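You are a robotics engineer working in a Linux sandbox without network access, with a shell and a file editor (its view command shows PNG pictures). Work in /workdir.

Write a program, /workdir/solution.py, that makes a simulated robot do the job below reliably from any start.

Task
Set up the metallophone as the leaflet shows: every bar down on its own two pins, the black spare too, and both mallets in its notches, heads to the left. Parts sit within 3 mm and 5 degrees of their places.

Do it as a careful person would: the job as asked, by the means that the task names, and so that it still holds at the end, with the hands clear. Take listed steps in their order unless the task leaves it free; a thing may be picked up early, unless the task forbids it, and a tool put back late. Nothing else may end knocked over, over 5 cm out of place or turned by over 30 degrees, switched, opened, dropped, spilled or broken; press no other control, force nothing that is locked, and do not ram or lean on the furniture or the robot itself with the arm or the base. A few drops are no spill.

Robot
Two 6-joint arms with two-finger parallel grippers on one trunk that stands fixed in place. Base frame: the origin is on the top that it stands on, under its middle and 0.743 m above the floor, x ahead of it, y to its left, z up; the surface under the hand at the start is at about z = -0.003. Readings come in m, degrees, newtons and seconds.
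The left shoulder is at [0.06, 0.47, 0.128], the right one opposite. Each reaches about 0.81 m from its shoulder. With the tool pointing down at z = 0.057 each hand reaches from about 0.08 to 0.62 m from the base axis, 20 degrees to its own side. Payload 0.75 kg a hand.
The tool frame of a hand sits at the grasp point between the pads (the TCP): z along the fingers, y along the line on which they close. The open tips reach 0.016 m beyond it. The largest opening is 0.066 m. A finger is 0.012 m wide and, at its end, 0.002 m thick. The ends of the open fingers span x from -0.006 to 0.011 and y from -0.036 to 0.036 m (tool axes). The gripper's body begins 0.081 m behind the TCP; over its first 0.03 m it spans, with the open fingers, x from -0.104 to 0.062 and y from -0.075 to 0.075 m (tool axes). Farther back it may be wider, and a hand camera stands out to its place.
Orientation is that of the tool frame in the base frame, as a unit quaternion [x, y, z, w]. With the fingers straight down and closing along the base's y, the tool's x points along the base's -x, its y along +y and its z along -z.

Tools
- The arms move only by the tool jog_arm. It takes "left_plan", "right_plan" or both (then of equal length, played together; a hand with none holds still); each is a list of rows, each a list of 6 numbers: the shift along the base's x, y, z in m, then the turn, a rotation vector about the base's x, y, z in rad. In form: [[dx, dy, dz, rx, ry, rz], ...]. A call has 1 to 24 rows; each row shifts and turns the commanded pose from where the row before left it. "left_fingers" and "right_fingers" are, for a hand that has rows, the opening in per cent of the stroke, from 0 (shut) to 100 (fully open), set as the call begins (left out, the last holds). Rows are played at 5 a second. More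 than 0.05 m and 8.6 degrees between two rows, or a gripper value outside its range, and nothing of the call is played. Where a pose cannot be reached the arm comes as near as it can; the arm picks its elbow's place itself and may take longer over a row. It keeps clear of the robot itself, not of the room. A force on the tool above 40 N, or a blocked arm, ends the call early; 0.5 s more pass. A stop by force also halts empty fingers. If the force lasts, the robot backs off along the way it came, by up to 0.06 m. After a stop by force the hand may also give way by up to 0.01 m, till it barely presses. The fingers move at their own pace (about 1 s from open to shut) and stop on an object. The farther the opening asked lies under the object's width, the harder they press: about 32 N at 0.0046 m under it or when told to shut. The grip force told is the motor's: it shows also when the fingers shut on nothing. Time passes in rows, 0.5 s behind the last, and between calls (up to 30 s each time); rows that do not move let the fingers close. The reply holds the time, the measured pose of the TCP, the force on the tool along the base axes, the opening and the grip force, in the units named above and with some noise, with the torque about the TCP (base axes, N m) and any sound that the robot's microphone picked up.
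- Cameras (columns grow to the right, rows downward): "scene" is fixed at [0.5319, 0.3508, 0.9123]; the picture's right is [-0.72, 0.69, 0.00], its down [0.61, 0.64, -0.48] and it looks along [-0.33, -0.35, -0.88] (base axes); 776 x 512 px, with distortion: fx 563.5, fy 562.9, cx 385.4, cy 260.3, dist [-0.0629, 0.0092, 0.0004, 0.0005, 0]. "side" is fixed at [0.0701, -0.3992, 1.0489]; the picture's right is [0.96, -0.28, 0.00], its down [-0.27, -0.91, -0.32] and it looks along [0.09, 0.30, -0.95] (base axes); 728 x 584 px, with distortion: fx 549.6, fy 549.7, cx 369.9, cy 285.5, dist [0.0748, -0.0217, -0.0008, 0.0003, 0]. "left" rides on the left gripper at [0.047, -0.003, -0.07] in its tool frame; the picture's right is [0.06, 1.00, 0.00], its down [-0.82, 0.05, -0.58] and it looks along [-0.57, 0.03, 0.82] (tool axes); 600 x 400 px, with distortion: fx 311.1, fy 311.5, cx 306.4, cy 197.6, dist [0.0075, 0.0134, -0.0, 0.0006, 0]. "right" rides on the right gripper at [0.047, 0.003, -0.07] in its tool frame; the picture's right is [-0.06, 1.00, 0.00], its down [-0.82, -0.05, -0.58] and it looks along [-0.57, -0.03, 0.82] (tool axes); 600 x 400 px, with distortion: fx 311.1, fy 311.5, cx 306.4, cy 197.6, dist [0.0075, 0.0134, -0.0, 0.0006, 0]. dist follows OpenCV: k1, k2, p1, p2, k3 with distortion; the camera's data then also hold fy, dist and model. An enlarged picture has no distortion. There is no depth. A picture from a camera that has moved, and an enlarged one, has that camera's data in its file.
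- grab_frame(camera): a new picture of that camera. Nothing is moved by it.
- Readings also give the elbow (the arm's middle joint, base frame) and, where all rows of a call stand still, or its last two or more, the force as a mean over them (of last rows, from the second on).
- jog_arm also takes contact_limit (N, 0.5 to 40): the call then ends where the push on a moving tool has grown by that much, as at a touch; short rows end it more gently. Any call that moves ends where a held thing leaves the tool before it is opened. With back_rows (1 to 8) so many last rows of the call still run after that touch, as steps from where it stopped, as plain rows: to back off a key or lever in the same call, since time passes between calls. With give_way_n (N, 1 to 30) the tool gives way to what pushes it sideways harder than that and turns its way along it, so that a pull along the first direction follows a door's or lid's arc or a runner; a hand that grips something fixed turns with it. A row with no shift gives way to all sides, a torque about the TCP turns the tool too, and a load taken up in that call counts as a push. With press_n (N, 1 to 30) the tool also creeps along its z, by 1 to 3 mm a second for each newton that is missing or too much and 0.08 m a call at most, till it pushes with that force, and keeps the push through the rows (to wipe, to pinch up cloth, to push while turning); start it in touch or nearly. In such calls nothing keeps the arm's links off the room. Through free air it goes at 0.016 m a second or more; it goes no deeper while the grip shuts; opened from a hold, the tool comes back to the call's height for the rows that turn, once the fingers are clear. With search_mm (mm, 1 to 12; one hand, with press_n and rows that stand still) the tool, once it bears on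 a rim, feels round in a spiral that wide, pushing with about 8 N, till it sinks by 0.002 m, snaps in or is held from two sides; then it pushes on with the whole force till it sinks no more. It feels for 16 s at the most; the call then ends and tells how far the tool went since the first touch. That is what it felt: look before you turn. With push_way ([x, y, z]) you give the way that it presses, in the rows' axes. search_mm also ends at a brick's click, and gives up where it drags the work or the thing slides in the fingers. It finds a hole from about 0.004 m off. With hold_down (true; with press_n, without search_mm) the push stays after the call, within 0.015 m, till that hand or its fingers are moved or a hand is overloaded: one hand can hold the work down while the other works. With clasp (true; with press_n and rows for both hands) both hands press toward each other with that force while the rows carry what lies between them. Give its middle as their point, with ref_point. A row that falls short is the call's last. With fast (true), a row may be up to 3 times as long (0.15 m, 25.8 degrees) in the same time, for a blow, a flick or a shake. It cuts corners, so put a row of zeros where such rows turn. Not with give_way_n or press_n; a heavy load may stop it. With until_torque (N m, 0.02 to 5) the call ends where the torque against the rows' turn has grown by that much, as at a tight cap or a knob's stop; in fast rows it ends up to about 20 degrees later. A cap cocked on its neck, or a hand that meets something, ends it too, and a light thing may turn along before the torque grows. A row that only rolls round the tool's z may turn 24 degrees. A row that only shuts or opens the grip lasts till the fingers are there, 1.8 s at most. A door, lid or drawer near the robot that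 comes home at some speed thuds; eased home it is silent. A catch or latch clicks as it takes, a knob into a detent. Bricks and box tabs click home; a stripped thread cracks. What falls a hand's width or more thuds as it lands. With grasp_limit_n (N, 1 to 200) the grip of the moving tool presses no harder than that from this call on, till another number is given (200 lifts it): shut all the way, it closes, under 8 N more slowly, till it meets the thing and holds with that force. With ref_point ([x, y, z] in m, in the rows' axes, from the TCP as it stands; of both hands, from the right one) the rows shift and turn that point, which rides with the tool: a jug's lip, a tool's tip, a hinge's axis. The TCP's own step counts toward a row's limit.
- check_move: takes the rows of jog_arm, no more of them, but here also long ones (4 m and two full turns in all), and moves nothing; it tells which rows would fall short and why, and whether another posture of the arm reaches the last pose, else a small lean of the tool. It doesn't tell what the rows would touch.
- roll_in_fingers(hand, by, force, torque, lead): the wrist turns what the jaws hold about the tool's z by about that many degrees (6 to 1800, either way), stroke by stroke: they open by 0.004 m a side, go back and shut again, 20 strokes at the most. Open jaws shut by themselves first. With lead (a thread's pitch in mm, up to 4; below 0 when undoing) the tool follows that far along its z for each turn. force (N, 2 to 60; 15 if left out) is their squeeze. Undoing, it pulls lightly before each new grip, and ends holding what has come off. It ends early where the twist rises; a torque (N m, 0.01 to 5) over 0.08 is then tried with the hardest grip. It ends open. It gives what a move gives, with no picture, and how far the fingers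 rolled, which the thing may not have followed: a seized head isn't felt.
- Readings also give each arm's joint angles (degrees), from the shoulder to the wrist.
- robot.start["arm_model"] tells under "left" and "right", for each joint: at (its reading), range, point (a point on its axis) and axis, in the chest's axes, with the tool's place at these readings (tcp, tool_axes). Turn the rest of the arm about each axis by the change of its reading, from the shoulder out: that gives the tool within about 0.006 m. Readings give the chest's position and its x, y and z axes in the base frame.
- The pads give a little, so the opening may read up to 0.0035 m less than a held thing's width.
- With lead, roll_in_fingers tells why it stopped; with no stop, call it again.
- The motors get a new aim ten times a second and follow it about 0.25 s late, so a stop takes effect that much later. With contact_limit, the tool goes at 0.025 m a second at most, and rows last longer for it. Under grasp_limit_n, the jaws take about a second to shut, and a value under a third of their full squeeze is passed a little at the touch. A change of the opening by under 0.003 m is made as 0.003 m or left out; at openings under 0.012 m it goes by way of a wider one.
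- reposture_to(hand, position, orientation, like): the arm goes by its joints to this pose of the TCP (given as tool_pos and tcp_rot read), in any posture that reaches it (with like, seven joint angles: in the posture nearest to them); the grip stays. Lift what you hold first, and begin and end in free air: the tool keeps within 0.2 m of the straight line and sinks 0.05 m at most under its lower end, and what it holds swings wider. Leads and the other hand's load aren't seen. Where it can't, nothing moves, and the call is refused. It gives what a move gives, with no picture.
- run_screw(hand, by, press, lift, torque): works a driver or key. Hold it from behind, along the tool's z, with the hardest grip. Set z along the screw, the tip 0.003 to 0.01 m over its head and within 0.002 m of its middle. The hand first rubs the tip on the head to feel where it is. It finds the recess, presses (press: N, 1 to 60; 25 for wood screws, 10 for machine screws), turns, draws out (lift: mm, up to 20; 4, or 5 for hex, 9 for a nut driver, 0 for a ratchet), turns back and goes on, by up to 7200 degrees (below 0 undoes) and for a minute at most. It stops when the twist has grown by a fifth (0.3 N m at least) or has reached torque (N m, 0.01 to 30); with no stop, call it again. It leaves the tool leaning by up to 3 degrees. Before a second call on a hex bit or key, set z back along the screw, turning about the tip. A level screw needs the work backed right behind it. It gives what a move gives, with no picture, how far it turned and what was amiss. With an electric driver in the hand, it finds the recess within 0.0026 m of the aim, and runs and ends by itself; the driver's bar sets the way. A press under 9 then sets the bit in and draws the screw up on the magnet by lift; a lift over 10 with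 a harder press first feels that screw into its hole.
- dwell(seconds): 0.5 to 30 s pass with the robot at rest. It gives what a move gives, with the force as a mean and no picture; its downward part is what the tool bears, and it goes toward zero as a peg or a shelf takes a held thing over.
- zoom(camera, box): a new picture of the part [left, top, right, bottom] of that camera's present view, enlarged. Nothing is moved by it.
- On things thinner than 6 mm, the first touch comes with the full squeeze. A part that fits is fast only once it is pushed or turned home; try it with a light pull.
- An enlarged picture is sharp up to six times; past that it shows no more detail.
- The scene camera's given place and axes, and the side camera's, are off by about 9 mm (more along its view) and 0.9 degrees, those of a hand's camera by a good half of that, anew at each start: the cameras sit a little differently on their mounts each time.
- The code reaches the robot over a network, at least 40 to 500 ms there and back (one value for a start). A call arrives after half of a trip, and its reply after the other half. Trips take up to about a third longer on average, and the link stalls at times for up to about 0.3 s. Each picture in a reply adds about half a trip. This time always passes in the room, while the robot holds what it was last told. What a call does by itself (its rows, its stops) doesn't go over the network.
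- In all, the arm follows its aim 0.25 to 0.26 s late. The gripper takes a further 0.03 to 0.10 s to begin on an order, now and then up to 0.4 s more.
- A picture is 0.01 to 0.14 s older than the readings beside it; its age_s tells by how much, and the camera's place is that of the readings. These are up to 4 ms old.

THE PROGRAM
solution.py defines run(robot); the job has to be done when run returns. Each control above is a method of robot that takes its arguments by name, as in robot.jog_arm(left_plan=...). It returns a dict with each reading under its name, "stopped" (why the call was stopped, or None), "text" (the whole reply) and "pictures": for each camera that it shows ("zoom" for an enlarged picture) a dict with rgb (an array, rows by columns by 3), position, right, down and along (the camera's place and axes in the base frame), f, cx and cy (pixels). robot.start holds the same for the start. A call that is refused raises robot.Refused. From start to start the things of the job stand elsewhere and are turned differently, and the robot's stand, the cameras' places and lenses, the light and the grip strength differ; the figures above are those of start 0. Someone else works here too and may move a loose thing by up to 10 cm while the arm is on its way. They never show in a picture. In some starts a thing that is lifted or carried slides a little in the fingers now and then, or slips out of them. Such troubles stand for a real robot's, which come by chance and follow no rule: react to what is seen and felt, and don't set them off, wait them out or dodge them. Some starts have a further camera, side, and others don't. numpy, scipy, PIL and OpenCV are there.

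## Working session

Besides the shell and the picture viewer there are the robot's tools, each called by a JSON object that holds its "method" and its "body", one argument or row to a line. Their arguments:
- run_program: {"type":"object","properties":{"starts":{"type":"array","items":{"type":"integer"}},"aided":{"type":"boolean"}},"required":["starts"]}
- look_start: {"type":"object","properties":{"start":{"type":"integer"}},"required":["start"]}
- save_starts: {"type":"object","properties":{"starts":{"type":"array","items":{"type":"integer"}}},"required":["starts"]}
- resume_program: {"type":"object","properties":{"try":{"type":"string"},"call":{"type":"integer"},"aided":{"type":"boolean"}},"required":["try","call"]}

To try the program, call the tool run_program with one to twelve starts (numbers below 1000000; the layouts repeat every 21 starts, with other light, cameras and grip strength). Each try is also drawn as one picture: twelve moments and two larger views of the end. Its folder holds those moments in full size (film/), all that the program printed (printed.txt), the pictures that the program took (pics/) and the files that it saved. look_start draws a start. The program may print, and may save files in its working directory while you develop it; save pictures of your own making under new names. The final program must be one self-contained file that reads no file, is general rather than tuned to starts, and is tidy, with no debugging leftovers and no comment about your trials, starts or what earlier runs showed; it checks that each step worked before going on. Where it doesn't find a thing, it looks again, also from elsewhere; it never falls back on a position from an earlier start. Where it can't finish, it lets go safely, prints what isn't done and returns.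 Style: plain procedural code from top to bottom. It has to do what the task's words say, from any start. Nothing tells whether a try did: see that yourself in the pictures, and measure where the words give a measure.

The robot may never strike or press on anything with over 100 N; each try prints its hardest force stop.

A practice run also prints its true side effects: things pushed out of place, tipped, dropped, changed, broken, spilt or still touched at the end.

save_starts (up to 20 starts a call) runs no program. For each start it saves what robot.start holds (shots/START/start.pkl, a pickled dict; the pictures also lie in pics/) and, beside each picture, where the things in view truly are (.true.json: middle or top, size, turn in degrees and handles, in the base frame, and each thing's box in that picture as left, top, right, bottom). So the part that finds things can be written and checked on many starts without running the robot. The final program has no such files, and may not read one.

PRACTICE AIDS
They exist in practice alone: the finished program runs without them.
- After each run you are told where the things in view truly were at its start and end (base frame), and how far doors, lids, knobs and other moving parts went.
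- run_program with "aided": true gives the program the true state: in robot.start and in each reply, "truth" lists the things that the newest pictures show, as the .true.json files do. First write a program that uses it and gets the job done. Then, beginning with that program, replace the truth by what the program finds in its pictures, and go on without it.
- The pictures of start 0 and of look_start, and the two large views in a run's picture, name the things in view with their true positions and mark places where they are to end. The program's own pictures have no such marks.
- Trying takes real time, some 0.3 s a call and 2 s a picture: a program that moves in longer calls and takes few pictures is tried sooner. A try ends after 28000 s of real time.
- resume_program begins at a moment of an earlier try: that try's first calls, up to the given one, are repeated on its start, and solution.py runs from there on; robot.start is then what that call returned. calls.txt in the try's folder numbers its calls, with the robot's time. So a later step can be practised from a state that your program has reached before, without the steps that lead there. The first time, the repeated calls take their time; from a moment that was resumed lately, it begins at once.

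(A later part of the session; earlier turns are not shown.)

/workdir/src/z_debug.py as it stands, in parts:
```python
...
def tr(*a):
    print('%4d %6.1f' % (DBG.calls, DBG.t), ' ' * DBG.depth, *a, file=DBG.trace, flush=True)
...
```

{"method": "run_program", "body": {
  "starts": [0,1]
}}

```text
start 0: the program ran to its end; ended at 1552 s after 588 calls; force stops 0; side effects: none; picture: runs/016_start0/film.png
truly, at the start (base frame, m): metallophone frame middle [0.287, -0.088, 0.026], turned -96.0 degrees; long red bar middle [0.141, 0.233, 0.015], turned 7.0 degrees; long orange bar middle [0.309, -0.453, 0.015], turned 23.0 degrees; long yellow bar middle [0.275, 0.249, 0.015], turned 7.0 degrees; long green bar middle [0.475, -0.383, 0.015], turned 23.0 degrees; long teal bar middle [0.051, 0.222, 0.015], turned 7.0 degrees; long blue bar middle [0.392, -0.418, 0.015], turned 23.0 degrees; long purple bar middle [0.319, 0.255, 0.015], turned 7.0 degrees; short red bar middle [0.433, -0.401, 0.015], turned 23.0 degrees; short orange bar middle [0.185, 0.238, 0.015], turned 7.0 degrees; short yellow bar middle [0.267, -0.47, 0.015], turned 23.0 degrees; short green bar middle [0.516, -0.366, 0.015], turned 23.0 degrees; short teal bar middle [0.096, 0.228, 0.015], turned 7.0 degrees; short blue bar middle [0.35, -0.436, 0.015], turned 23.0 degrees; spare black bar middle [0.23, 0.244, 0.015], turned 7.0 degrees; ball mallet middle [0.457, -0.088, 0.018], turned -89.0 degrees
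truly, at the end (base frame, m): metallophone frame middle [0.287, -0.088, 0.026], turned -96.0 degrees; long red bar middle [0.331, 0.071, 0.043], turned -96.0 degrees; long orange bar middle [0.328, 0.045, 0.043], turned -96.0 degrees; long yellow bar middle [0.324, 0.018, 0.043], turned -96.0 degrees; long green bar middle [0.321, -0.01, 0.043], turned -95.0 degrees; long teal bar middle [0.319, -0.037, 0.043], turned -96.0 degrees; long blue bar middle [0.317, -0.063, 0.043], turned -96.0 degrees; long purple bar middle [0.315, -0.09, 0.043], turned -95.0 degrees; short red bar middle [0.312, -0.117, 0.043], turned -95.0 degrees; short orange bar middle [0.309, -0.144, 0.043], turned -95.0 degrees; short yellow bar middle [0.307, -0.17, 0.043], turned -96.0 degrees; short green bar middle [0.305, -0.197, 0.043], turned -96.0 degrees; short teal bar middle [0.302, -0.224, 0.043], turned -95.0 degrees; short blue bar middle [0.283, -0.313, -0.001], turned -84.0 degrees; spare black bar middle [0.379, -0.21, 0.023], turned 174.0 degrees; ball mallet middle [0.457, -0.088, 0.018], turned -89.0 degrees
Setback: the left arm was stopped: stopped in row 4 (left hand): the held thing left the tool; the commanded pose is now the measured one
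Setback: the long green bar is not seen under the hand
Setback: the short red bar is not where it was seen
Setback: the short green bar is not where it was seen
Setback: the short green bar is not seen under the hand
Setback: the frame is not where it was
Setback: the frame is not where it was
Setback: the frame is not where it was
cut short by the setback limit
setbacks 9 calls 588 pics 184 robot time 1552 real 1452

start 1: the program ran to its end; ended at 1202 s after 574 calls; force stops 0; side effects: none; picture: runs/016_start1/film.png
truly, at the start (base frame, m): metallophone frame middle [0.272, -0.001, 0.021], turned 102.0 degrees; long red bar middle [0.311, 0.363, 0.011], turned 11.0 degrees; long orange bar middle [0.239, -0.378, 0.011], turned 15.0 degrees; long yellow bar middle [0.443, 0.389, 0.011], turned 11.0 degrees; long green bar middle [0.412, -0.331, 0.011], turned 15.0 degrees; long teal bar middle [0.222, 0.345, 0.011], turned 11.0 degrees; long blue bar middle [0.326, -0.355, 0.011], turned 15.0 degrees; long purple bar middle [0.487, 0.397, 0.011], turned 11.0 degrees; short red bar middle [0.369, -0.343, 0.011], turned 15.0 degrees; short orange bar middle [0.355, 0.371, 0.011], turned 11.0 degrees; short yellow bar middle [0.195, -0.39, 0.011], turned 15.0 degrees; short green bar middle [0.456, -0.319, 0.011], turned 15.0 degrees; short teal bar middle [0.266, 0.354, 0.011], turned 11.0 degrees; short blue bar middle [0.291, -0.425, 0.006], turned -157.0 degrees; spare black bar middle [0.399, 0.38, 0.011], turned 11.0 degrees; ball mallet middle [0.44, -0.062, 0.013], turned -81.0 degrees
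truly, at the end (base frame, m): metallophone frame middle [0.272, -0.002, 0.021], turned 102.0 degrees; long red bar middle [0.278, -0.167, 0.039], turned 102.0 degrees; long orange bar middle [0.273, -0.14, 0.039], turned 101.0 degrees; long yellow bar middle [0.267, -0.114, 0.039], turned 102.0 degrees; long green bar middle [0.263, -0.087, 0.039], turned 101.0 degrees; long teal bar middle [0.255, -0.06, 0.039], turned 102.0 degrees; long blue bar middle [0.251, -0.035, 0.039], turned 102.0 degrees; long purple bar middle [0.244, -0.008, 0.039], turned 102.0 degrees; short red bar middle [0.24, 0.018, 0.039], turned 102.0 degrees; short orange bar middle [0.234, 0.045, 0.039], turned 102.0 degrees; short yellow bar middle [0.195, -0.39, 0.011], turned 15.0 degrees; short green bar middle [0.456, -0.319, 0.011], turned 15.0 degrees; short teal bar middle [0.266, 0.354, 0.011], turned 11.0 degrees; short blue bar middle [0.291, -0.425, 0.006], turned -157.0 degrees; spare black bar middle [0.148, 0.088, 0.019], turned 12.0 degrees; ball mallet middle [0.44, -0.062, 0.013], turned -81.0 degrees
Setback: the long orange bar is not where it was seen
Setback: the fingers did not get hold of the short yellow bar
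Setback: the fingers did not get hold of the short yellow bar
Setback: the fingers did not get hold of the short yellow bar
Setback: the fingers did not get hold of the short yellow bar
Setback: the fingers did not get hold of the short yellow bar
Setback: the fingers did not get hold of the short yellow bar
Setback: the fingers did not get hold of the short yellow bar
cut short by the setback limit
setbacks 9 calls 574 pics 196 robot time 1202 real 1065
```

View /workdir/runs/016_start0/film.png

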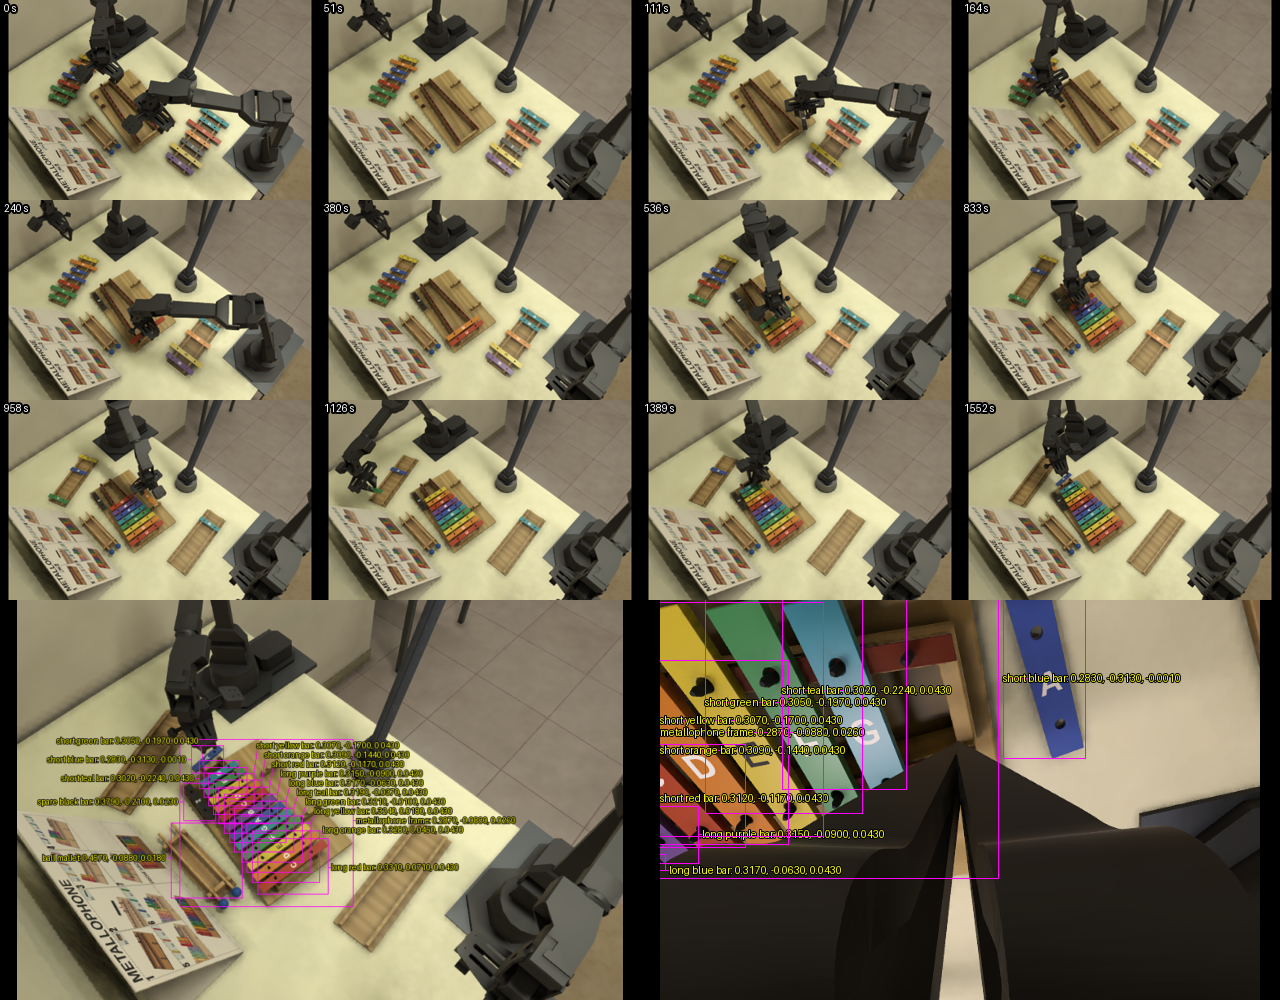

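```bash
cd /workdir && ls runs && grep -n "SETBACK\|=====\|!!\|SOUND\|slip_in\|RELAY" runs/016_start0/trace.txt | cut -c1-170 | awk '{$1="";print}' | head -90
```

```text
003_start3
004_start9
005_start6
006_start18
007_start12
008_start12
009_start12
010_start12
011_start12
012_start12
013_start12
014_start12
015_start12
016_start0
016_start1
 0 0.0 advance ======== spare black bar
 16 39.6 plan left cost 5.9 way -1 place -12 open 40 lean 0 RELAY
 19 56.4 plan left cost 5.8 way 1 place 18 open 25 lean 0 RELAY
 37 110.5 advance ======== spare black bar
 63 181.2 slip_in False
 70 197.0 slip_in True
 75 204.6 advance ======== long red bar
 99 260.9 slip_in True
 104 268.0 advance ======== long orange bar
 134 350.5 slip_in False
 139 362.7 slip_in True
 144 369.8 advance ======== long yellow bar
 161 415.4 !! stopped in row 4 (left hand): the held thing left the tool; the commanded pose is now the measured one time: 415.4 | left_tool_pos: [0.2755, 0.2391,
 161 415.4 SETBACK the left arm was stopped: stopped in row 4 (left hand): the held thing left the tool; the commanded pose is now the measured one
 161 415.4 advance ======== long yellow bar
 179 462.2 slip_in True
 184 469.1 advance ======== long green bar
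 191 493.1 SETBACK the long green bar is not seen under the hand
 191 493.1 advance ======== long green bar
 214 547.0 slip_in True
 219 553.9 advance ======== long teal bar
 241 608.2 slip_in True
 246 615.3 advance ======== long blue bar
 271 692.6 slip_in True
 276 699.7 advance ======== long blue bar
 279 713.9 advance ======== long purple bar
 301 772.5 slip_in True
 306 779.7 advance ======== short red bar
 327 837.5 slip_in True
 332 844.4 SETBACK the short red bar is not where it was seen
 332 844.4 advance ======== short red bar
 338 869.2 advance ======== short orange bar
 338 869.2 plan left cost 7.0 way -1 place -18 open 40 lean 0 RELAY
 341 887.6 plan left cost 6.5 way 1 place 18 open 40 lean 10 RELAY
 359 943.0 advance ======== short orange bar
 378 991.4 slip_in True
 383 998.5 advance ======== short yellow bar
 405 1064.3 slip_in True
 410 1071.6 advance ======== short green bar
 412 1080.2 SETBACK the short green bar is not where it was seen
 412 1080.2 advance ======== short green bar
 439 1162.2 slip_in True
 444 1169.4 advance ======== short green bar
 450 1193.1 SETBACK the short green bar is not seen under the hand
 450 1193.1 advance ======== short green bar
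 475 1253.1 slip_in True
 480 1260.2 advance ======== short green bar
 500 1314.4 slip_in True
 505 1321.5 advance ======== short teal bar
 505 1321.5 plan left cost 7.3 way 1 place 12 open 40 lean 10 RELAY
 508 1336.9 advance ======== short teal bar
 529 1387.6 slip_in True
 534 1394.9 advance ======== short blue bar
 556 1452.3 SETBACK the frame is not where it was
 556 1452.3 advance ======== short blue bar
 561 1466.4 SETBACK the frame is not where it was
 561 1466.4 advance ======== short blue bar
 583 1529.7 SETBACK the frame is not where it was
 583 1529.7 advance ======== short blue bar
 588 1552.0 !! stopped in row 16 (right hand): the held thing left the tool; the commanded pose is now the measured one time: 1552.0 | left_tool_pos: [0.2949, 0.4
 588 1552.0 SETBACK the right arm was stopped: stopped in row 16 (right hand): the held thing left the tool; the commanded pose is now the measured one
```

```bash
cd /workdir && cat > tr.sh <<'E'
#!/bin/bash
# tr.sh run from to
awk -v a=$2 -v b=$3 '$1>=a && $1<=b' /workdir/runs/$1*/trace.txt | grep -v "grip \[" | sed 's/  */ /g' | cut -c1-${4:-150}
E
chmod +x tr.sh; ./tr.sh 016_start0 186 196; echo; ./tr.sh 016_start0 274 279; echo; ./tr.sh 016_start0 330 338; echo; ./tr.sh 016_start0 410 417; echo;  ./tr.sh 016_start0 442 452;  echo; ./tr.sh 016_start0 478 481; echo; ./tr.sh 016_start0 548 561
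```

```text
 186 479.4 travel l [310. 470.2 220. ] left [-3.2 -1. 0.6] [0.4 0.9 0.1] w 65.5
 188 486.4 travel r [ 469.8 -410.3 104. ] left [ 0.6 2.9 -2.4] [ 0.2 0.2 -0. ] w 65.5
 189 486.4 misfit 462.71 [-31.2 -31.2]
 189 486.4 spot h 14 s-green:0.82 s-red:0.47 s-orange:0.41 l-green:0.40 s-blue:0.37 s-yellow:0.36
 189 486.4 fit#125 green sup 0.69 n 81 off 3.2 [0.6 4.4 6.1] [-4.6 0. -4.3] 0.7 0.6
 189 486.4 spot h 23 s-green:0.62 s-yellow:0.40 s-blue:0.37 l-blue:0.36 s-orange:0.31
 189 486.4 spot h 5 s-green:0.97 s-red:0.63 l-green:0.48 l-blue:0.42 s-yellow:0.36 s-orange:0.33
 189 486.4 fit#126 green sup 0.52 n 79 off 1.5 [ 2.1 -3.1 7.1] [-3.5 0.5 0.8] 0.5 0.6 0.8
 189 486.4 spot h 3 s-green:0.95 s-red:0.58 l-green:0.48 l-blue:0.41 s-yellow:0.36 s-orange:0.34
 189 486.4 fit#127 green sup 0.52 n 79 off 1.4 [ 0.2 -4.5 8.6] [-3.3 0.5 0.9] 0.4 0.6 0.9
 189 486.4 spot h 34 s-green:0.50 s-yellow:0.38 s-orange:0.35 l-blue:0.36 s-blue:0.35
 189 486.4 spot h 52 s-orange:0.50 s-yellow:0.36
 189 486.4 fit#128 green sup 0.66 n 105 off 1.7 [-8.2 1.9 6.3] [-7.9 1.2 -1.4] 0.7 0.6 0.7
 189 486.4 fit#129 green sup 0.84 n 110 off 1.7 [ 3.3 4.8 -9.1] [-1.3 0.5 1.1] 0.9 0.7 0.8
 189 486.4 misfit 463.74 [-21.7 -28.4]
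 189 486.4 at [ 466.5 -425. 20.1] yaw -156.7 tilt -4.6 
 189 486.4 plan right cost 1.6 way 1 place 18 open 33 lean 0 seat
 189 486.4 take
 190 493.1 down r [ 472.9 -440.1 49.4] left [ 1.8 2.5 -0.7] [-0. 0.2 0.4] w 32.5
 191 493.1 fit#130 green sup 0.41 n 84 off 2.0 [ 1. -1.1 -5. ] [ 2. -0. 0.3] 0.5 0.6 0.0
 191 493.1 fit#131 green sup 0.48 n 101 off 2.6 [ 1.3 -7.7 -3.6] [11.1 0. -0.4] 0.5 0.5 0.2
 191 493.1 tip [-2.4 14.9 13.4] False
 191 493.1 SETBACK the long green bar is not seen under the hand
 191 493.1 advance ======== long green bar
 191 493.1 plan right cost 1.6 way 1 place 18 open 33 lean 0 seat
 191 493.1 inspect
 192 496.3 go r [ 474.4 -437.6 104.1] left [-1.2 -1.1 -2.1] [-0.2 0.6 -0.2] w 32.5
 193 498.3 travel r [ 477.7 -451.1 104.1] left [ 0.9 -1.3 0.5] [ 0. 0.1 -0.4] w 65.5
 194 498.3 misfit 463.74 [-21.7 -28.4]
 194 498.3 spot h 20 s-green:0.69 l-green:0.54 s-red:0.51 s-orange:0.42 s-yellow:0.37
 194 498.3 fit#132 green sup 0.63 n 89 off 1.7 [ 0.8 4.4 -8.9] [-3.3 0.9 -0.3] 0.7 0.3 0.6
 194 498.3 spot h 29 s-green:0.60 s-red:0.40 s-orange:0.34 l-green:0.33 s-yellow:0.38
 194 498.3 fit#133 green sup 0.61 n 89 off 2.3 [ -0. -5.2 -11.6] [ 5.9 -0.5 -0.3] 0.7 0.5 0.3
 194 498.3 spot h 11 s-green:0.82 l-green:0.77 s-red:0.72 s-yellow:0.39 s-orange:0.35
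 194 498.3 fit#134 green sup 0.57 n 79 off 1.1 [ 1.4 3.8 -5.1] [-1.1 0.9 0.3] 0.5 0.8 0.6
 194 498.3 spot h 3 s-green:0.94 l-green:0.84 s-red:0.75 s-orange:0.36
 194 498.3 fit#135 green sup 0.57 n 79 off 0.7 [ 1. -1. 2.1] [-0.7 0.9 0.3] 0.5 0.8 0.7
 194 498.3 spot h 34 s-green:0.55 s-orange:0.43 s-yellow:0.41
 194 498.3 spot h 52 s-yellow:0.46 s-orange:0.39
 194 498.3 fit#136 green sup 0.50 n 77 off 4.9 [ 0.6 -38.2 -1.5] [10.6 -2.5 0. ] 0.5 0.5 0.4
 194 498.3 fit#137 green sup 0.79 n 85 off 1.0 [ 0.8 1.9 -0.8] [-0.4 0.7 -1.2] 0.8 0.9 0.6
 194 498.3 fit#138 red sup 0.61 n 77 off 1.3 [ 1.8 -6.1 8. ] [-2.6 1.1 -0.2] 0.6 0.4 0.9
 194 498.3 misfit 451.81 [-39.5 -40.6]
 194 498.3 at [ 446.8 -379. 5.1] yaw 22.9 tilt -0.7 
 194 498.3 plan right cost 2.6 way -1 place -18 open 33 lean 0 seat
 194 498.3 take
 195 503.8 travel r [ 452.7 -393.1 104. ] left [2.5 0.1 2.2] [ 0.3 -0.6 0.1] w 65.5
 196 507.8 down r [ 452.7 -393.1 35.8] left [-0.6 -0.1 -1.2] [ 0.1 -0.2 -0.2] w 32.5

 274 697.7 go r [315.7 -72.3 104. ] left [0.4 0.5 0.5] [ 0.1 -0.1 -0.2] w 24.8
 274 697.7 inspect
 275 699.7 travel r [329.2 -71.9 108.4] left [ 0.5 -1.8 -1. ] [0. 0.1 0.2] w 66.0
 276 699.7 fit#191 frame sup 0.67 n 253 off 1.1 [ 1. -0.2 -0.6] [-0.4 -0.7 -0.1] 
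 276 699.7 fit#192 frame sup 0.68 n 258 off 0.4 [ 0.9 -0.2 -0.6] [-0.4 -0.6 -0.2] 
 276 699.7 misfit 1.01 [1.2 1.8]
 276 699.7 fit#193 blue sup 0.53 n 80 off 0.6 [0.4 0.4 0.3] [ 0.1 0.1 -0.1] 0.5 1.0 0.3
 276 699.7 spot h 47 l-blue:0.78 s-orange:0.32
 276 699.7 fit#194 blue sup 0.69 n 116 off 1.3 [-1.2 0.6 5.1] [ 3.5 0.4 -0.1] 0.7 0.8 0.8
 276 699.7 spot h 56 l-blue:0.59
 276 699.7 fit#195 blue sup 0.70 n 118 off 1.2 [ 0.4 -2. -3.6] [ 3.6 0.4 -1.3] 0.7 0.8 0.8
 276 699.7 spot h 38 l-blue:0.67 s-green:0.44 s-yellow:0.39 s-orange:0.34
 276 699.7 fit#196 blue sup 0.66 n 109 off 2.4 [ 0.2 7.2 13.5] [ 3.1 0.5 -2. ] 0.6 0.8 0.9
 276 699.7 spot h 3 l-blue:0.58 s-yellow:0.43 s-orange:0.41 s-green:0.34
 276 699.7 fit#197 blue sup 0.00 n 0 off 0.0 [0. 0. 0.] [ 0. 0. -0.] 
 276 699.7 spot h 34 s-blue:0.64 s-green:0.44 s-yellow:0.40 s-orange:0.35
 276 699.7 spot h 52 l-blue:0.65 s-yellow:0.37
 276 699.7 fit#198 blue sup 0.70 n 118 off 1.0 [-1. -2.4 0.1] [3.6 0.3 0.1] 0.7 0.8 0.8
 276 699.7 fit#199 blue sup 0.68 n 115 off 0.8 [0.8 2.3 5.1] [ 3.1 0.7 -0. ] 0.7 0.8 0.8
 276 699.7 misfit 3.26 [4.5 9.3]
 276 699.7 at [304.1 -70.4 52.1] yaw -95.3 tilt 3.6 
 276 699.7 advance ======== long blue bar
 276 699.7 plan right cost 2.6 way -1 place -18 open 25 lean 0 seat
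 276 699.7 inspect
 278 713.9 travel r [276.1 -67.8 111.8] left [0.6 0.3 2.2] [-0.5 -0.3 0.2] w 66.0
 279 713.9 fit#200 frame sup 0.78 n 275 off 1.2 [0.9 2.8 1.1] [-0.1 0.3 0.1] 
 279 713.9 misfit 3.26 [4.5 9.3]
 279 713.9 fit#201 blue sup 0.67 n 97 off 1.0 [0.5 0.7 0.8] [ 0.1 -0. 0.2] 0.6 0.8 0.8
 279 713.9 misfit 0.95 [0.7 0.8]
 279 713.9 at [301.7 -70.4 46. ] yaw -95.1 tilt 0.1 SEATED
 279 713.9 advance ======== long purple bar
 279 713.9 plan left cost 7.7 way 1 place 12 open 40 lean 30 seat
 279 713.9 inspect

 330 842.4 go r [ 309. -126. 104.] left [0.6 0.1 1. ] [ 0.1 -0.1 -0.3] w 24.8
 330 842.4 inspect
 331 844.4 travel r [ 323.3 -125.5 108. ] left [ 1.1 -1.2 -1.6] [0. 0.1 0.2] w 66.0
 332 844.4 fit#231 frame sup 0.68 n 251 off 0.4 [ 0. 0.4 -0.9] [-0.1 -0.1 -0.2] 
 332 844.4 fit#232 frame sup 0.68 n 252 off 0.2 [ 0. 0.4 -0.9] [-0.1 -0.1 -0.2] 
 332 844.4 misfit 0.73 [1.3 1.3]
 332 844.4 fit#233 red sup 0.54 n 83 off 0.7 [ 0.3 -0.1 0.5] [ 0.3 0.1 -0.3] 0.5 1.0 0.4
 332 844.4 spot h 46 s-red:0.82 s-yellow:0.39 s-green:0.31
 332 844.4 fit#234 red sup 0.54 n 86 off 1.5 [-2.7 0.8 0.8] [-1.7 -0.6 -0.6] 0.5 0.5 0.9
 332 844.4 spot h 55 s-red:0.61 s-blue:0.46 s-yellow:0.36 s-teal:0.32
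 332 844.4 fit#235 red sup 0.49 n 76 off 2.0 [ -0.9 -1.7 -10.4] [-0.1 -0.3 0.9] 0.4 1.0 1.0
 332 844.4 spot h 37 s-red:0.76 s-orange:0.44 s-teal:0.35 s-green:0.33 s-yellow:0.31
 332 844.4 fit#236 red sup 0.49 n 76 off 1.8 [0.6 7.7 7.4] [-0.3 -0.2 -1.3] 0.4 1.0 1.0
 332 844.4 spot h 3 s-blue:0.43 s-teal:0.39
 332 844.4 spot h 34 s-red:0.73 s-orange:0.39 s-teal:0.35 s-green:0.32
 332 844.4 fit#237 red sup 0.54 n 85 off 2.4 [ 1.3 11.7 12.9] [1.3 0.5 0.7] 0.5 0.9 0.5
 332 844.4 spot h 52 s-orange:0.69 s-yellow:0.41 s-teal:0.32 s-green:0.31
 332 844.4 fit#238 red sup 0.49 n 79 off 0.3 [1.5 0.3 1. ] [ 1.8 -0.1 0.3] 0.5 0.2 0.4
 332 844.4 SETBACK the short red bar is not where it was seen
 332 844.4 advance ======== short red bar
 332 844.4 search
 334 857.7 travel r [ 309.8 -469.8 220. ] left [-4.3 -0.1 0.6] [-0.2 0.4 0.3] w 66.0
 335 857.7 spot h 3 s-green:0.98 s-red:0.89 s-teal:0.85 s-orange:0.81 s-blue:0.59 s-yellow:0.58
 335 857.7 spot h 18 s-red:0.96 s-green:0.95 s-teal:0.84 s-orange:0.82 s-blue:0.57 s-yellow:0.56
 335 857.7 spot h 34 s-red:0.97 s-green:0.87 s-teal:0.83 s-orange:0.79 s-blue:0.55
 335 857.7 spot h 52 s-red:0.90 s-green:0.79 s-teal:0.75 s-orange:0.71
 336 857.7 spot h 3 s-green:0.98 s-blue:0.95 s-orange:0.92 s-red:0.89 s-teal:0.88 s-yellow:0.88
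 336 857.7 spot h 18 s-red:0.94 s-green:0.94 s-blue:0.89 s-yellow:0.87 s-orange:0.86 s-teal:0.85
 336 857.7 spot h 34 s-red:0.92 s-green:0.85 s-yellow:0.83 s-blue:0.82 s-orange:0.80 s-teal:0.78
 336 857.7 spot h 52 s-red:0.82 s-green:0.76 s-blue:0.75 s-orange:0.72 s-yellow:0.72 s-teal:0.67
 336 857.7 plan right cost 3.3 way -1 place -18 open 28 lean 0 seat
 336 857.7 inspect
 337 869.2 travel r [ 295.9 -114.6 104. ] left [ 1.9 0.4 -1.4] [ 0.1 -0.3 -0.1] w 66.0
 338 869.2 fit#239 frame sup 0.65 n 210 off 0.8 [ 1. 2. -0.] [ 0.6 -0.1 0.1] 
 338 869.2 fit#240 frame sup 0.65 n 212 off 0.3 [ 1. 2.1 -0.3] [ 0.7 -0.1 0.1] 
 338 869.2 misfit 28.09 [-27.2 -27.2]
 338 869.2 spot h 18 s-red:0.49 s-orange:0.47 s-blue:0.42 s-teal:0.34
 338 869.2 fit#241 red sup 0.82 n 116 off 6.1 [ -0.8 -24.3 27.7] [-1.3 -0.6 4.3] 0.8 0.9 0.7
 338 869.2 spot h 27 s-red:0.53 s-orange:0.45 s-teal:0.30
 338 869.2 fit#242 red sup 0.84 n 119 off 3.9 [ -1.1 -14.8 18.7] [-1.3 -0.6 2.7] 0.8 0.9 0.8
 338 869.2 misfit 0.63 [ 1.3 -0.3]
 338 869.2 at [ 296.6 -123.6 45.7] yaw -95.0 tilt -1.3 SEATED
 338 869.2 advance ======== short orange bar
 338 869.2 plan left cost 7.0 way -1 place -18 open 40 lean 0 RELAY
 338 869.2 inspect

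 410 1071.6 fit#296 frame sup 0.68 n 240 off 0.3 [-0. 0.4 -0.7] [ 0.1 -0.1 -0.1] 
 410 1071.6 misfit 0.35 [0.6 0.4]
 410 1071.6 fit#297 yellow sup 0.67 n 99 off 1.3 [-0.7 0.4 1. ] [-0.2 0. 0.3] 0.7 0.6 0.2
 410 1071.6 spot h 46 s-yellow:0.91 s-blue:0.31
 410 1071.6 fit#298 yellow sup 0.65 n 109 off 1.8 [1.7 2.1 7.9] [ 6.6 1.2 -0.1] 0.7 0.6 0.4
 410 1071.6 spot h 55 s-yellow:0.71
 410 1071.6 fit#299 yellow sup 0.63 n 106 off 1.3 [ 0.8 0.7 -0.9] [6.8 1. 1. ] 0.7 0.6 0.4
 410 1071.6 spot h 37 s-yellow:0.78
 410 1071.6 fit#300 yellow sup 0.63 n 107 off 3.0 [ 2.4 10.8 16.9] [ 6.5 1.1 -2.1] 0.7 0.4 0.4
 410 1071.6 spot h 3 
 410 1071.6 spot h 34 s-yellow:0.71 s-blue:0.31
 410 1071.6 fit#301 yellow sup 0.71 n 109 off 2.2 [ 1.5 10. 13.2] [ 2.5 0.5 -1.2] 0.8 0.5 0.4
 410 1071.6 spot h 52 s-yellow:0.75
 410 1071.6 fit#302 yellow sup 0.64 n 110 off 1.4 [1. 1.3 1.7] [6.6 1.2 1.3] 0.7 0.5 0.4
 410 1071.6 fit#303 yellow sup 0.66 n 110 off 1.4 [0.5 3.5 7.7] [ 6.6 2.9 -0.6] 0.7 0.7 0.4
 410 1071.6 misfit 1.09 [0.6 3.4]
 410 1071.6 at [ 291.9 -176.8 47.2] yaw -95.4 tilt 2.5 SEATED
 410 1071.6 advance ======== short green bar
 410 1071.6 plan right cost 1.8 way -1 place -12 open 40 lean 0 seat
 410 1071.6 inspect
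 411 1080.2 travel r [ 538.6 -374.8 104. ] left [-0.8 -1. -1.1] [-0.3 0.3 0.3] w 66.0
 412 1080.2 misfit 335.46 [-42.2 -42.2]
 412 1080.2 spot h 3 
 412 1080.2 spot h 12 
 412 1080.2 spot h -6 
 412 1080.2 spot h 3 
 412 1080.2 spot h 34 
 412 1080.2 spot h 52 
 412 1080.2 fit#304 green sup 0.54 n 76 off 4.7 [-29.5 3.6 15.6] [-1.9 1. -0.4] 0.4 0.6 1.0
 412 1080.2 SETBACK the short green bar is not where it was seen
 412 1080.2 advance ======== short green bar
 412 1080.2 search
 413 1087.4 travel r [ 309.8 -469.8 220. ] left [2.7 0.8 5.2] [-0.3 -0.4 -0.3] w 66.0
 414 1087.4 spot h 3 s-green:1.00 s-teal:0.83 s-blue:0.60
 414 1087.4 spot h 18 s-green:0.95 s-teal:0.87 s-blue:0.58
 414 1087.4 spot h 34 s-green:0.88 s-teal:0.83 s-blue:0.56
 414 1087.4 spot h 52 s-green:0.80 s-teal:0.76
 414 1087.4 plan right cost 2.3 way -1 place -12 open 40 lean 0 seat
 414 1087.4 inspect
 416 1098.0 travel r [ 510.5 -387.6 104. ] left [-2.3 1.6 -4.4] [-0.4 0. -0.2] w 66.0
 417 1098.0 misfit 319.75 [-42.2 -42.2]
 417 1098.0 spot h 3 s-green:0.66
 417 1098.0 fit#305 green sup 0.70 n 104 off 3.2 [ 0.5 -9.7 17. ] [-4.5 0.3 3. ] 0.7 0.5 0.8
 417 1098.0 spot h 12 s-green:0.87
 417 1098.0 fit#306 green sup 0.70 n 104 off 1.6 [ 1.1 -2.4 8.3] [-4.7 0.3 1. ] 0.7 0.5 0.7
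 417 1098.0 spot h -6 s-green:0.59
 417 1098.0 fit#307 green sup 0.64 n 91 off 3.7 [ 1.5 -15.6 20.7] [-0.1 0.1 2. ] 0.6 0.6 0.8
 417 1098.0 spot h 3 s-green:0.66
 417 1098.0 fit#308 green sup 0.70 n 104 off 3.2 [ 0.5 -9.7 17. ] [-4.5 0.3 3. ] 0.7 0.5 0.8
 417 1098.0 spot h 34 s-green:0.48
 417 1098.0 fit#309 green sup 0.69 n 104 off 2.0 [ -0.3 2.9 -11.4] [-6.4 0.4 -0.5] 0.8 0.3 0.5
 417 1098.0 spot h 52 
 417 1098.0 fit#310 green sup 0.71 n 106 off 2.3 [ 0.6 3.7 17.5] [-4.8 0.5 -0.6] 0.8 0.5 0.7
 417 1098.0 misfit 316.64 [-22.3 -27.2]
 417 1098.0 at [ 501.1 -364.2 20.5] yaw 22.9 tilt -4.8 
 417 1098.0 plan right cost 1.6 way 1 place 12 open 40 lean 0 seat
 417 1098.0 take

 442 1167.4 go r [ 297.2 -207.6 104. ] left [ 1.6 0.6 -0.5] [-0.3 0.1 -0.2] w 24.8
 442 1167.4 inspect
 443 1169.4 travel r [ 310.8 -206.7 107.9] left [-2.2 0.6 -0.5] [0.2 0. 0.1] w 65.5
 444 1169.4 fit#330 frame sup 0.74 n 225 off 0.5 [ 0.5 1.3 -0.9] [ 0.2 -0.3 -0.2] 
 444 1169.4 misfit 0.96 [1.3 1.1]
 444 1169.4 fit#331 green sup 0.50 n 74 off 1.8 [1.4 0.4 0.4] [ 0.6 0.1 -1. ] 0.5 0.9 0.3
 444 1169.4 spot h 46 s-green:0.84
 444 1169.4 fit#332 green sup 0.53 n 80 off 1.3 [-2.4 0.2 0.5] [-2. -0.7 -0.3] 0.5 0.4 0.9
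 444 1169.4 spot h 55 s-green:0.62
 444 1169.4 fit#333 green sup 0.55 n 92 off 1.2 [-1.1 1. -2.8] [-4.9 -0.6 -1. ] 0.5 0.7 0.7
 444 1169.4 spot h 37 
 444 1169.4 spot h 3 
 444 1169.4 spot h 34 s-green:0.35
 444 1169.4 fit#334 green sup 0.75 n 72 off 4.7 [-2.9 -7.4 19.2] [ 9.9 -0.5 -4.7] 0.8 0.6
 444 1169.4 spot h 52 s-green:0.69
 444 1169.4 fit#335 green sup 0.59 n 99 off 1.1 [1.3 1.8 0.5] [4.9 0.4 0.4] 0.5 0.6 0.7
 444 1169.4 fit#336 green sup 0.55 n 91 off 1.0 [0.9 2.4 5.9] [ 5. 0.8 -0.3] 0.5 0.7 0.7
 444 1169.4 misfit 120.55 [ 2.9 13.1]
 444 1169.4 at [ 350. -211.4 53.2] yaw 84.9 tilt 9.9 
 444 1169.4 advance ======== short green bar
 444 1169.4 plan right cost 0.3 way -1 place -18 open 40 lean 0 seat
 444 1169.4 inspect
 445 1175.0 travel r [ 379. -214. 109.8] left [ 0.4 -1.3 -1.3] [-0.1 0.3 -0.1] w 65.5
 446 1175.0 fit#337 frame sup 0.66 n 213 off 1.2 [-2.5 -0.8 0.9] [-0. -0.3 -0. ] 
 446 1175.0 fit#338 frame sup 0.67 n 215 off 0.4 [-2.4 -0.8 0.9] [-0. -0.3 -0. ] 
 446 1175.0 misfit 120.55 [ 2.9 13.1]
 446 1175.0 spot h 53 s-green:0.76
 446 1175.0 fit#339 green sup 0.65 n 83 off 1.4 [2. 3.8 3. ] [ 4.3 0.7 -1.1] 0.7 0.7 0.4
 446 1175.0 spot h 62 s-green:0.62
 446 1175.0 fit#340 green sup 0.64 n 82 off 1.7 [ 0.5 -2.2 -5.5] [ 4.6 0.7 -0.4] 0.7 0.7 0.3
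 446 1175.0 spot h 44 s-green:0.83
 446 1175.0 fit#341 green sup 0.66 n 84 off 2.4 [ -3. -12.8 11.3] [-4.1 -1. -0.1] 0.7 0.4 0.7
 446 1175.0 spot h 3 
 446 1175.0 spot h 34 s-green:0.66
 446 1175.0 fit#342 green sup 0.53 n 59 off 3.0 [ 2. 16.6 10.9] [-0.1 0.5 -2.7] 0.5 0.6 0.4
 446 1175.0 spot h 52 s-green:0.75
 446 1175.0 fit#343 green sup 0.65 n 83 off 1.5 [2.3 5.3 4. ] [ 4.3 0.7 -0.7] 0.7 0.7 0.4
 446 1175.0 fit#344 green sup 0.44 n 69 off 3.1 [-1.9 17.5 9.7] [-17.1 -0.3 -2.2] 0.4 0.4 0.5
 446 1175.0 misfit 12.20 [ 8.2 12.4]
 446 1175.0 at [ 300.4 -206.9 55.5] yaw -96.5 tilt 4.1 
 446 1175.0 plan right cost 1.8 way -1 place -12 open 28 lean 0 seat
 446 1175.0 take
 448 1189.3 travel r [ 290.2 -205.7 116.3] left [-0.4 1.2 2.1] [-0.2 -0.4 0.1] w 65.5
 449 1193.1 down r [ 290.2 -205.7 85.3] left [-1.2 1.5 -0.9] [ 0. -0.3 0.3] w 27.6
 450 1193.1 fit#345 green sup 0.65 n 108 off 5.7 [ 1.7 -10.5 -3.4] [-2.6 -0.1 0.8] 0.8 0.6 0.1
 450 1193.1 fit#346 green sup 0.67 n 111 off 3.3 [ 1.7 -11. -6.4] [-7. 0. 1.4] 0.7 0.7 0.3
 450 1193.1 tip [ -1.7 -12.3 13.4] False
 450 1193.1 SETBACK the short green bar is not seen under the hand
 450 1193.1 advance ======== short green bar
 450 1193.1 plan right cost 1.3 way -1 place -12 open 28 lean 0 seat
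 450 1193.1 inspect
 451 1196.0 go r [ 288.7 -203.9 104.1] left [-2.7 -1.7 1. ] [ 0.2 0.1 -0.2] w 27.6
 452 1198.0 travel r [ 278.3 -204.4 115.4] left [ 0.9 0.2 -0.2] [-0.1 -0.2 -0.1] w 66.0

 478 1258.2 go r [ 299.5 -208.1 103.9] left [ 0.2 -1.2 0.5] [ 0. -0.2 0.3] w 24.8
 478 1258.2 inspect
 479 1260.2 travel r [ 309.6 -206.9 107.3] left [-0. 1.1 -1.5] [-0.2 0.5 -0.5] w 66.0
 480 1260.2 fit#372 frame sup 0.68 n 211 off 0.6 [ 0.8 0.5 -1.3] [ 0. -0.4 -0.1] 
 480 1260.2 fit#373 frame sup 0.68 n 211 off 0.2 [ 0.8 0.5 -1.4] [ 0. -0.4 -0.1] 
 480 1260.2 misfit 0.77 [0.6 0.6]
 480 1260.2 fit#374 green sup 0.51 n 77 off 1.6 [ 1.4 -0.1 0.3] [ 0.5 0.1 -0.6] 0.5 0.9 0.3
 480 1260.2 spot h 46 s-green:0.86
 480 1260.2 fit#375 green sup 0.56 n 92 off 1.6 [-2.3 -0.9 5.4] [-5.5 -0.7 -0.2] 0.6 0.4 0.4
 480 1260.2 spot h 55 s-green:0.66
 480 1260.2 fit#376 green sup 0.59 n 99 off 1.3 [ 1.5 1. -2.2] [ 4.8 0.4 -0.5] 0.6 0.7 0.7
 480 1260.2 spot h 37 s-green:0.39
 480 1260.2 fit#377 green sup 0.75 n 77 off 3.5 [-0.9 -4.8 17.6] [ 8.3 -0.2 -3.4] 0.8 0.6
 480 1260.2 misfit 120.73 [ 4.9 13.5]
 480 1260.2 at [ 350.1 -211.2 54.4] yaw 85.0 tilt 8.3 
 480 1260.2 advance ======== short green bar
 480 1260.2 plan right cost 0.6 way -1 place -18 open 40 lean 0 seat
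 480 1260.2 inspect
 481 1265.6 travel r [ 378.9 -213.8 111.8] left [ 1.8 -2.4 -3.2] [-0.5 0.7 -0.2] w 66.0

 549 1435.4 travel r [ 274.1 -257.1 106.7] left [ 0.9 1.7 -1.3] [-0.7 0.7 -0.2] w 18.9
 550 1435.4 fit#423 blue sup 0.82 n 161 off 0.6 [ 0. 0.5 -0.6] [0.8 0.1 0. ] 0.7 1.0 0.9
 550 1435.4 fit#424 frame sup 0.50 n 66 off 3.2 [ -2.3 -10.2 -4.3] [-0.7 -0.5 0.6] 
 550 1435.4 fit#425 frame sup 0.54 n 74 off 1.5 [ -0.6 -12. -4.9] [-1.9 -2. 0.9] 
 550 1435.4 seat_load
 551 1441.2 down r [ 273.9 -257.1 76.3] left [ 2.4 3.8 -0.1] [ 0. -0.2 -0.2] w 18.9
 552 1441.2 fit#426 blue sup 0.73 n 144 off 0.2 [-0. -0. 0.2] [-0.1 0. 0. ] 0.6 1.0 0.7
 552 1441.2 fit#427 blue sup 0.73 n 144 off 0.1 [-0. -0. 0.2] [-0.1 0. 0. ] 0.6 1.0 0.7
 552 1441.2 fit#428 blue sup 0.73 n 143 off 0.1 [-0. -0. 0.2] [-0.1 0. 0. ] 0.6 1.0 0.7
 552 1441.2 fit#429 frame sup 0.57 n 75 off 1.8 [ 0.2 -0.5 1.1] [-0.3 -0.6 0.2] 
 552 1441.2 fit#430 frame sup 0.60 n 78 off 0.9 [ 0.4 -1.4 0.4] [-1.4 -1.1 0.2] 
 552 1441.2 misfit 4.04 [16.8 17. ]
 553 1447.4 down r [ 273.9 -257.1 76.1] left [-0.4 -0.1 -0.3] [ 0.3 -0.1 -0.1] w 18.9
 554 1447.4 fit#431 blue sup 0.79 n 156 off 0.1 [-0. -0. -0.] [-0.1 0. 0. ] 0.7 1.0 0.7
 554 1447.4 fit#432 frame sup 0.58 n 73 off 0.8 [-0.1 0. -0.4] [-0.1 -0.2 -0. ] 
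 554 1447.4 fit#433 frame sup 0.60 n 76 off 0.4 [ 0.1 -0.5 -1. ] [-0.7 -0.6 0. ] 
 554 1447.4 misfit 0.34 [18.9 18.9]
 555 1452.3 go r [ 273.9 -257.1 64.6] left [ 0.3 0.1 -0.7] [-0.1 -0.1 0.3] w 18.9
 556 1452.3 fit#434 blue sup 0.72 n 130 off 0.2 [ 0.1 0. -0.1] [ 0.2 0. -0. ] 0.6 1.0 0.6
 556 1452.3 fit#435 blue sup 0.72 n 130 off 0.1 [ 0.1 0. -0.1] [ 0.2 0. -0. ] 0.6 1.0 0.6
 556 1452.3 fit#436 blue sup 0.72 n 130 off 0.1 [ 0.1 0. -0.1] [ 0.2 0. -0. ] 0.6 1.0 0.6
 556 1452.3 fit#437 frame sup 0.50 n 65 off 0.9 [ 0.3 -0.9 -1.3] [-0.3 -0.2 0.2] 
 556 1452.3 fit#438 frame sup 0.51 n 65 off 0.3 [ 0.4 -1. -1.5] [-0.7 -0.3 0.1] 
 556 1452.3 SETBACK the frame is not where it was
 556 1452.3 advance ======== short blue bar
 556 1452.3 locate_frame
 557 1456.8 go r [ 273.9 -256.9 104. ] left [-1.3 -2.9 -0.6] [-0.2 -0.4 -0.3] w 18.9
 558 1459.4 travel r [ 309.8 -469.8 220. ] left [0.2 1.9 3.4] [0.2 0.2 0.3] w 18.9
 559 1459.4 fit#439 frame sup 0.53 n 114 off 1.5 [-0.5 1.4 -4.8] [-0.5 -1.3 -0.1] 
 559 1459.4 fit#440 frame sup 0.17 n 36 off 1.5 [ 6.8 1.9 -1. ] [ 0.1 0.2 -1.3] 
 559 1459.4 fit#441 frame sup 0.18 n 40 off 1.3 [-6.5 -3. 1.6] [ 0.1 -0.2 0.1] 
 559 1459.4 fit#442 frame sup 0.32 n 71 off 1.9 [ 1.1 -0.6 -0.6] [-0.1 0.7 2.2] 
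 559 1459.4 deliver
 560 1466.4 travel r [ 274.4 -257.5 106.7] left [-0.8 -4.1 0.9] [-0.8 0.2 -0. ] w 18.9
 561 1466.4 fit#443 blue sup 0.80 n 158 off 1.6 [-0.2 -0.4 -0.9] [-4.2 0. 0.1] 0.7 1.0 0.8
 561 1466.4 fit#444 frame sup 0.56 n 55 off 0.3 [ 0.9 0.3 -1.8] [ 0.1 -0.7 -0.3] 
 561 1466.4 fit#445 frame sup 0.54 n 52 off 0.3 [0.8 1.1 1. ] [ 0.8 -0.2 -0.5] 
 561 1466.4 SETBACK the frame is not where it was
 561 1466.4 advance ======== short blue bar
 561 1466.4 put_back
```

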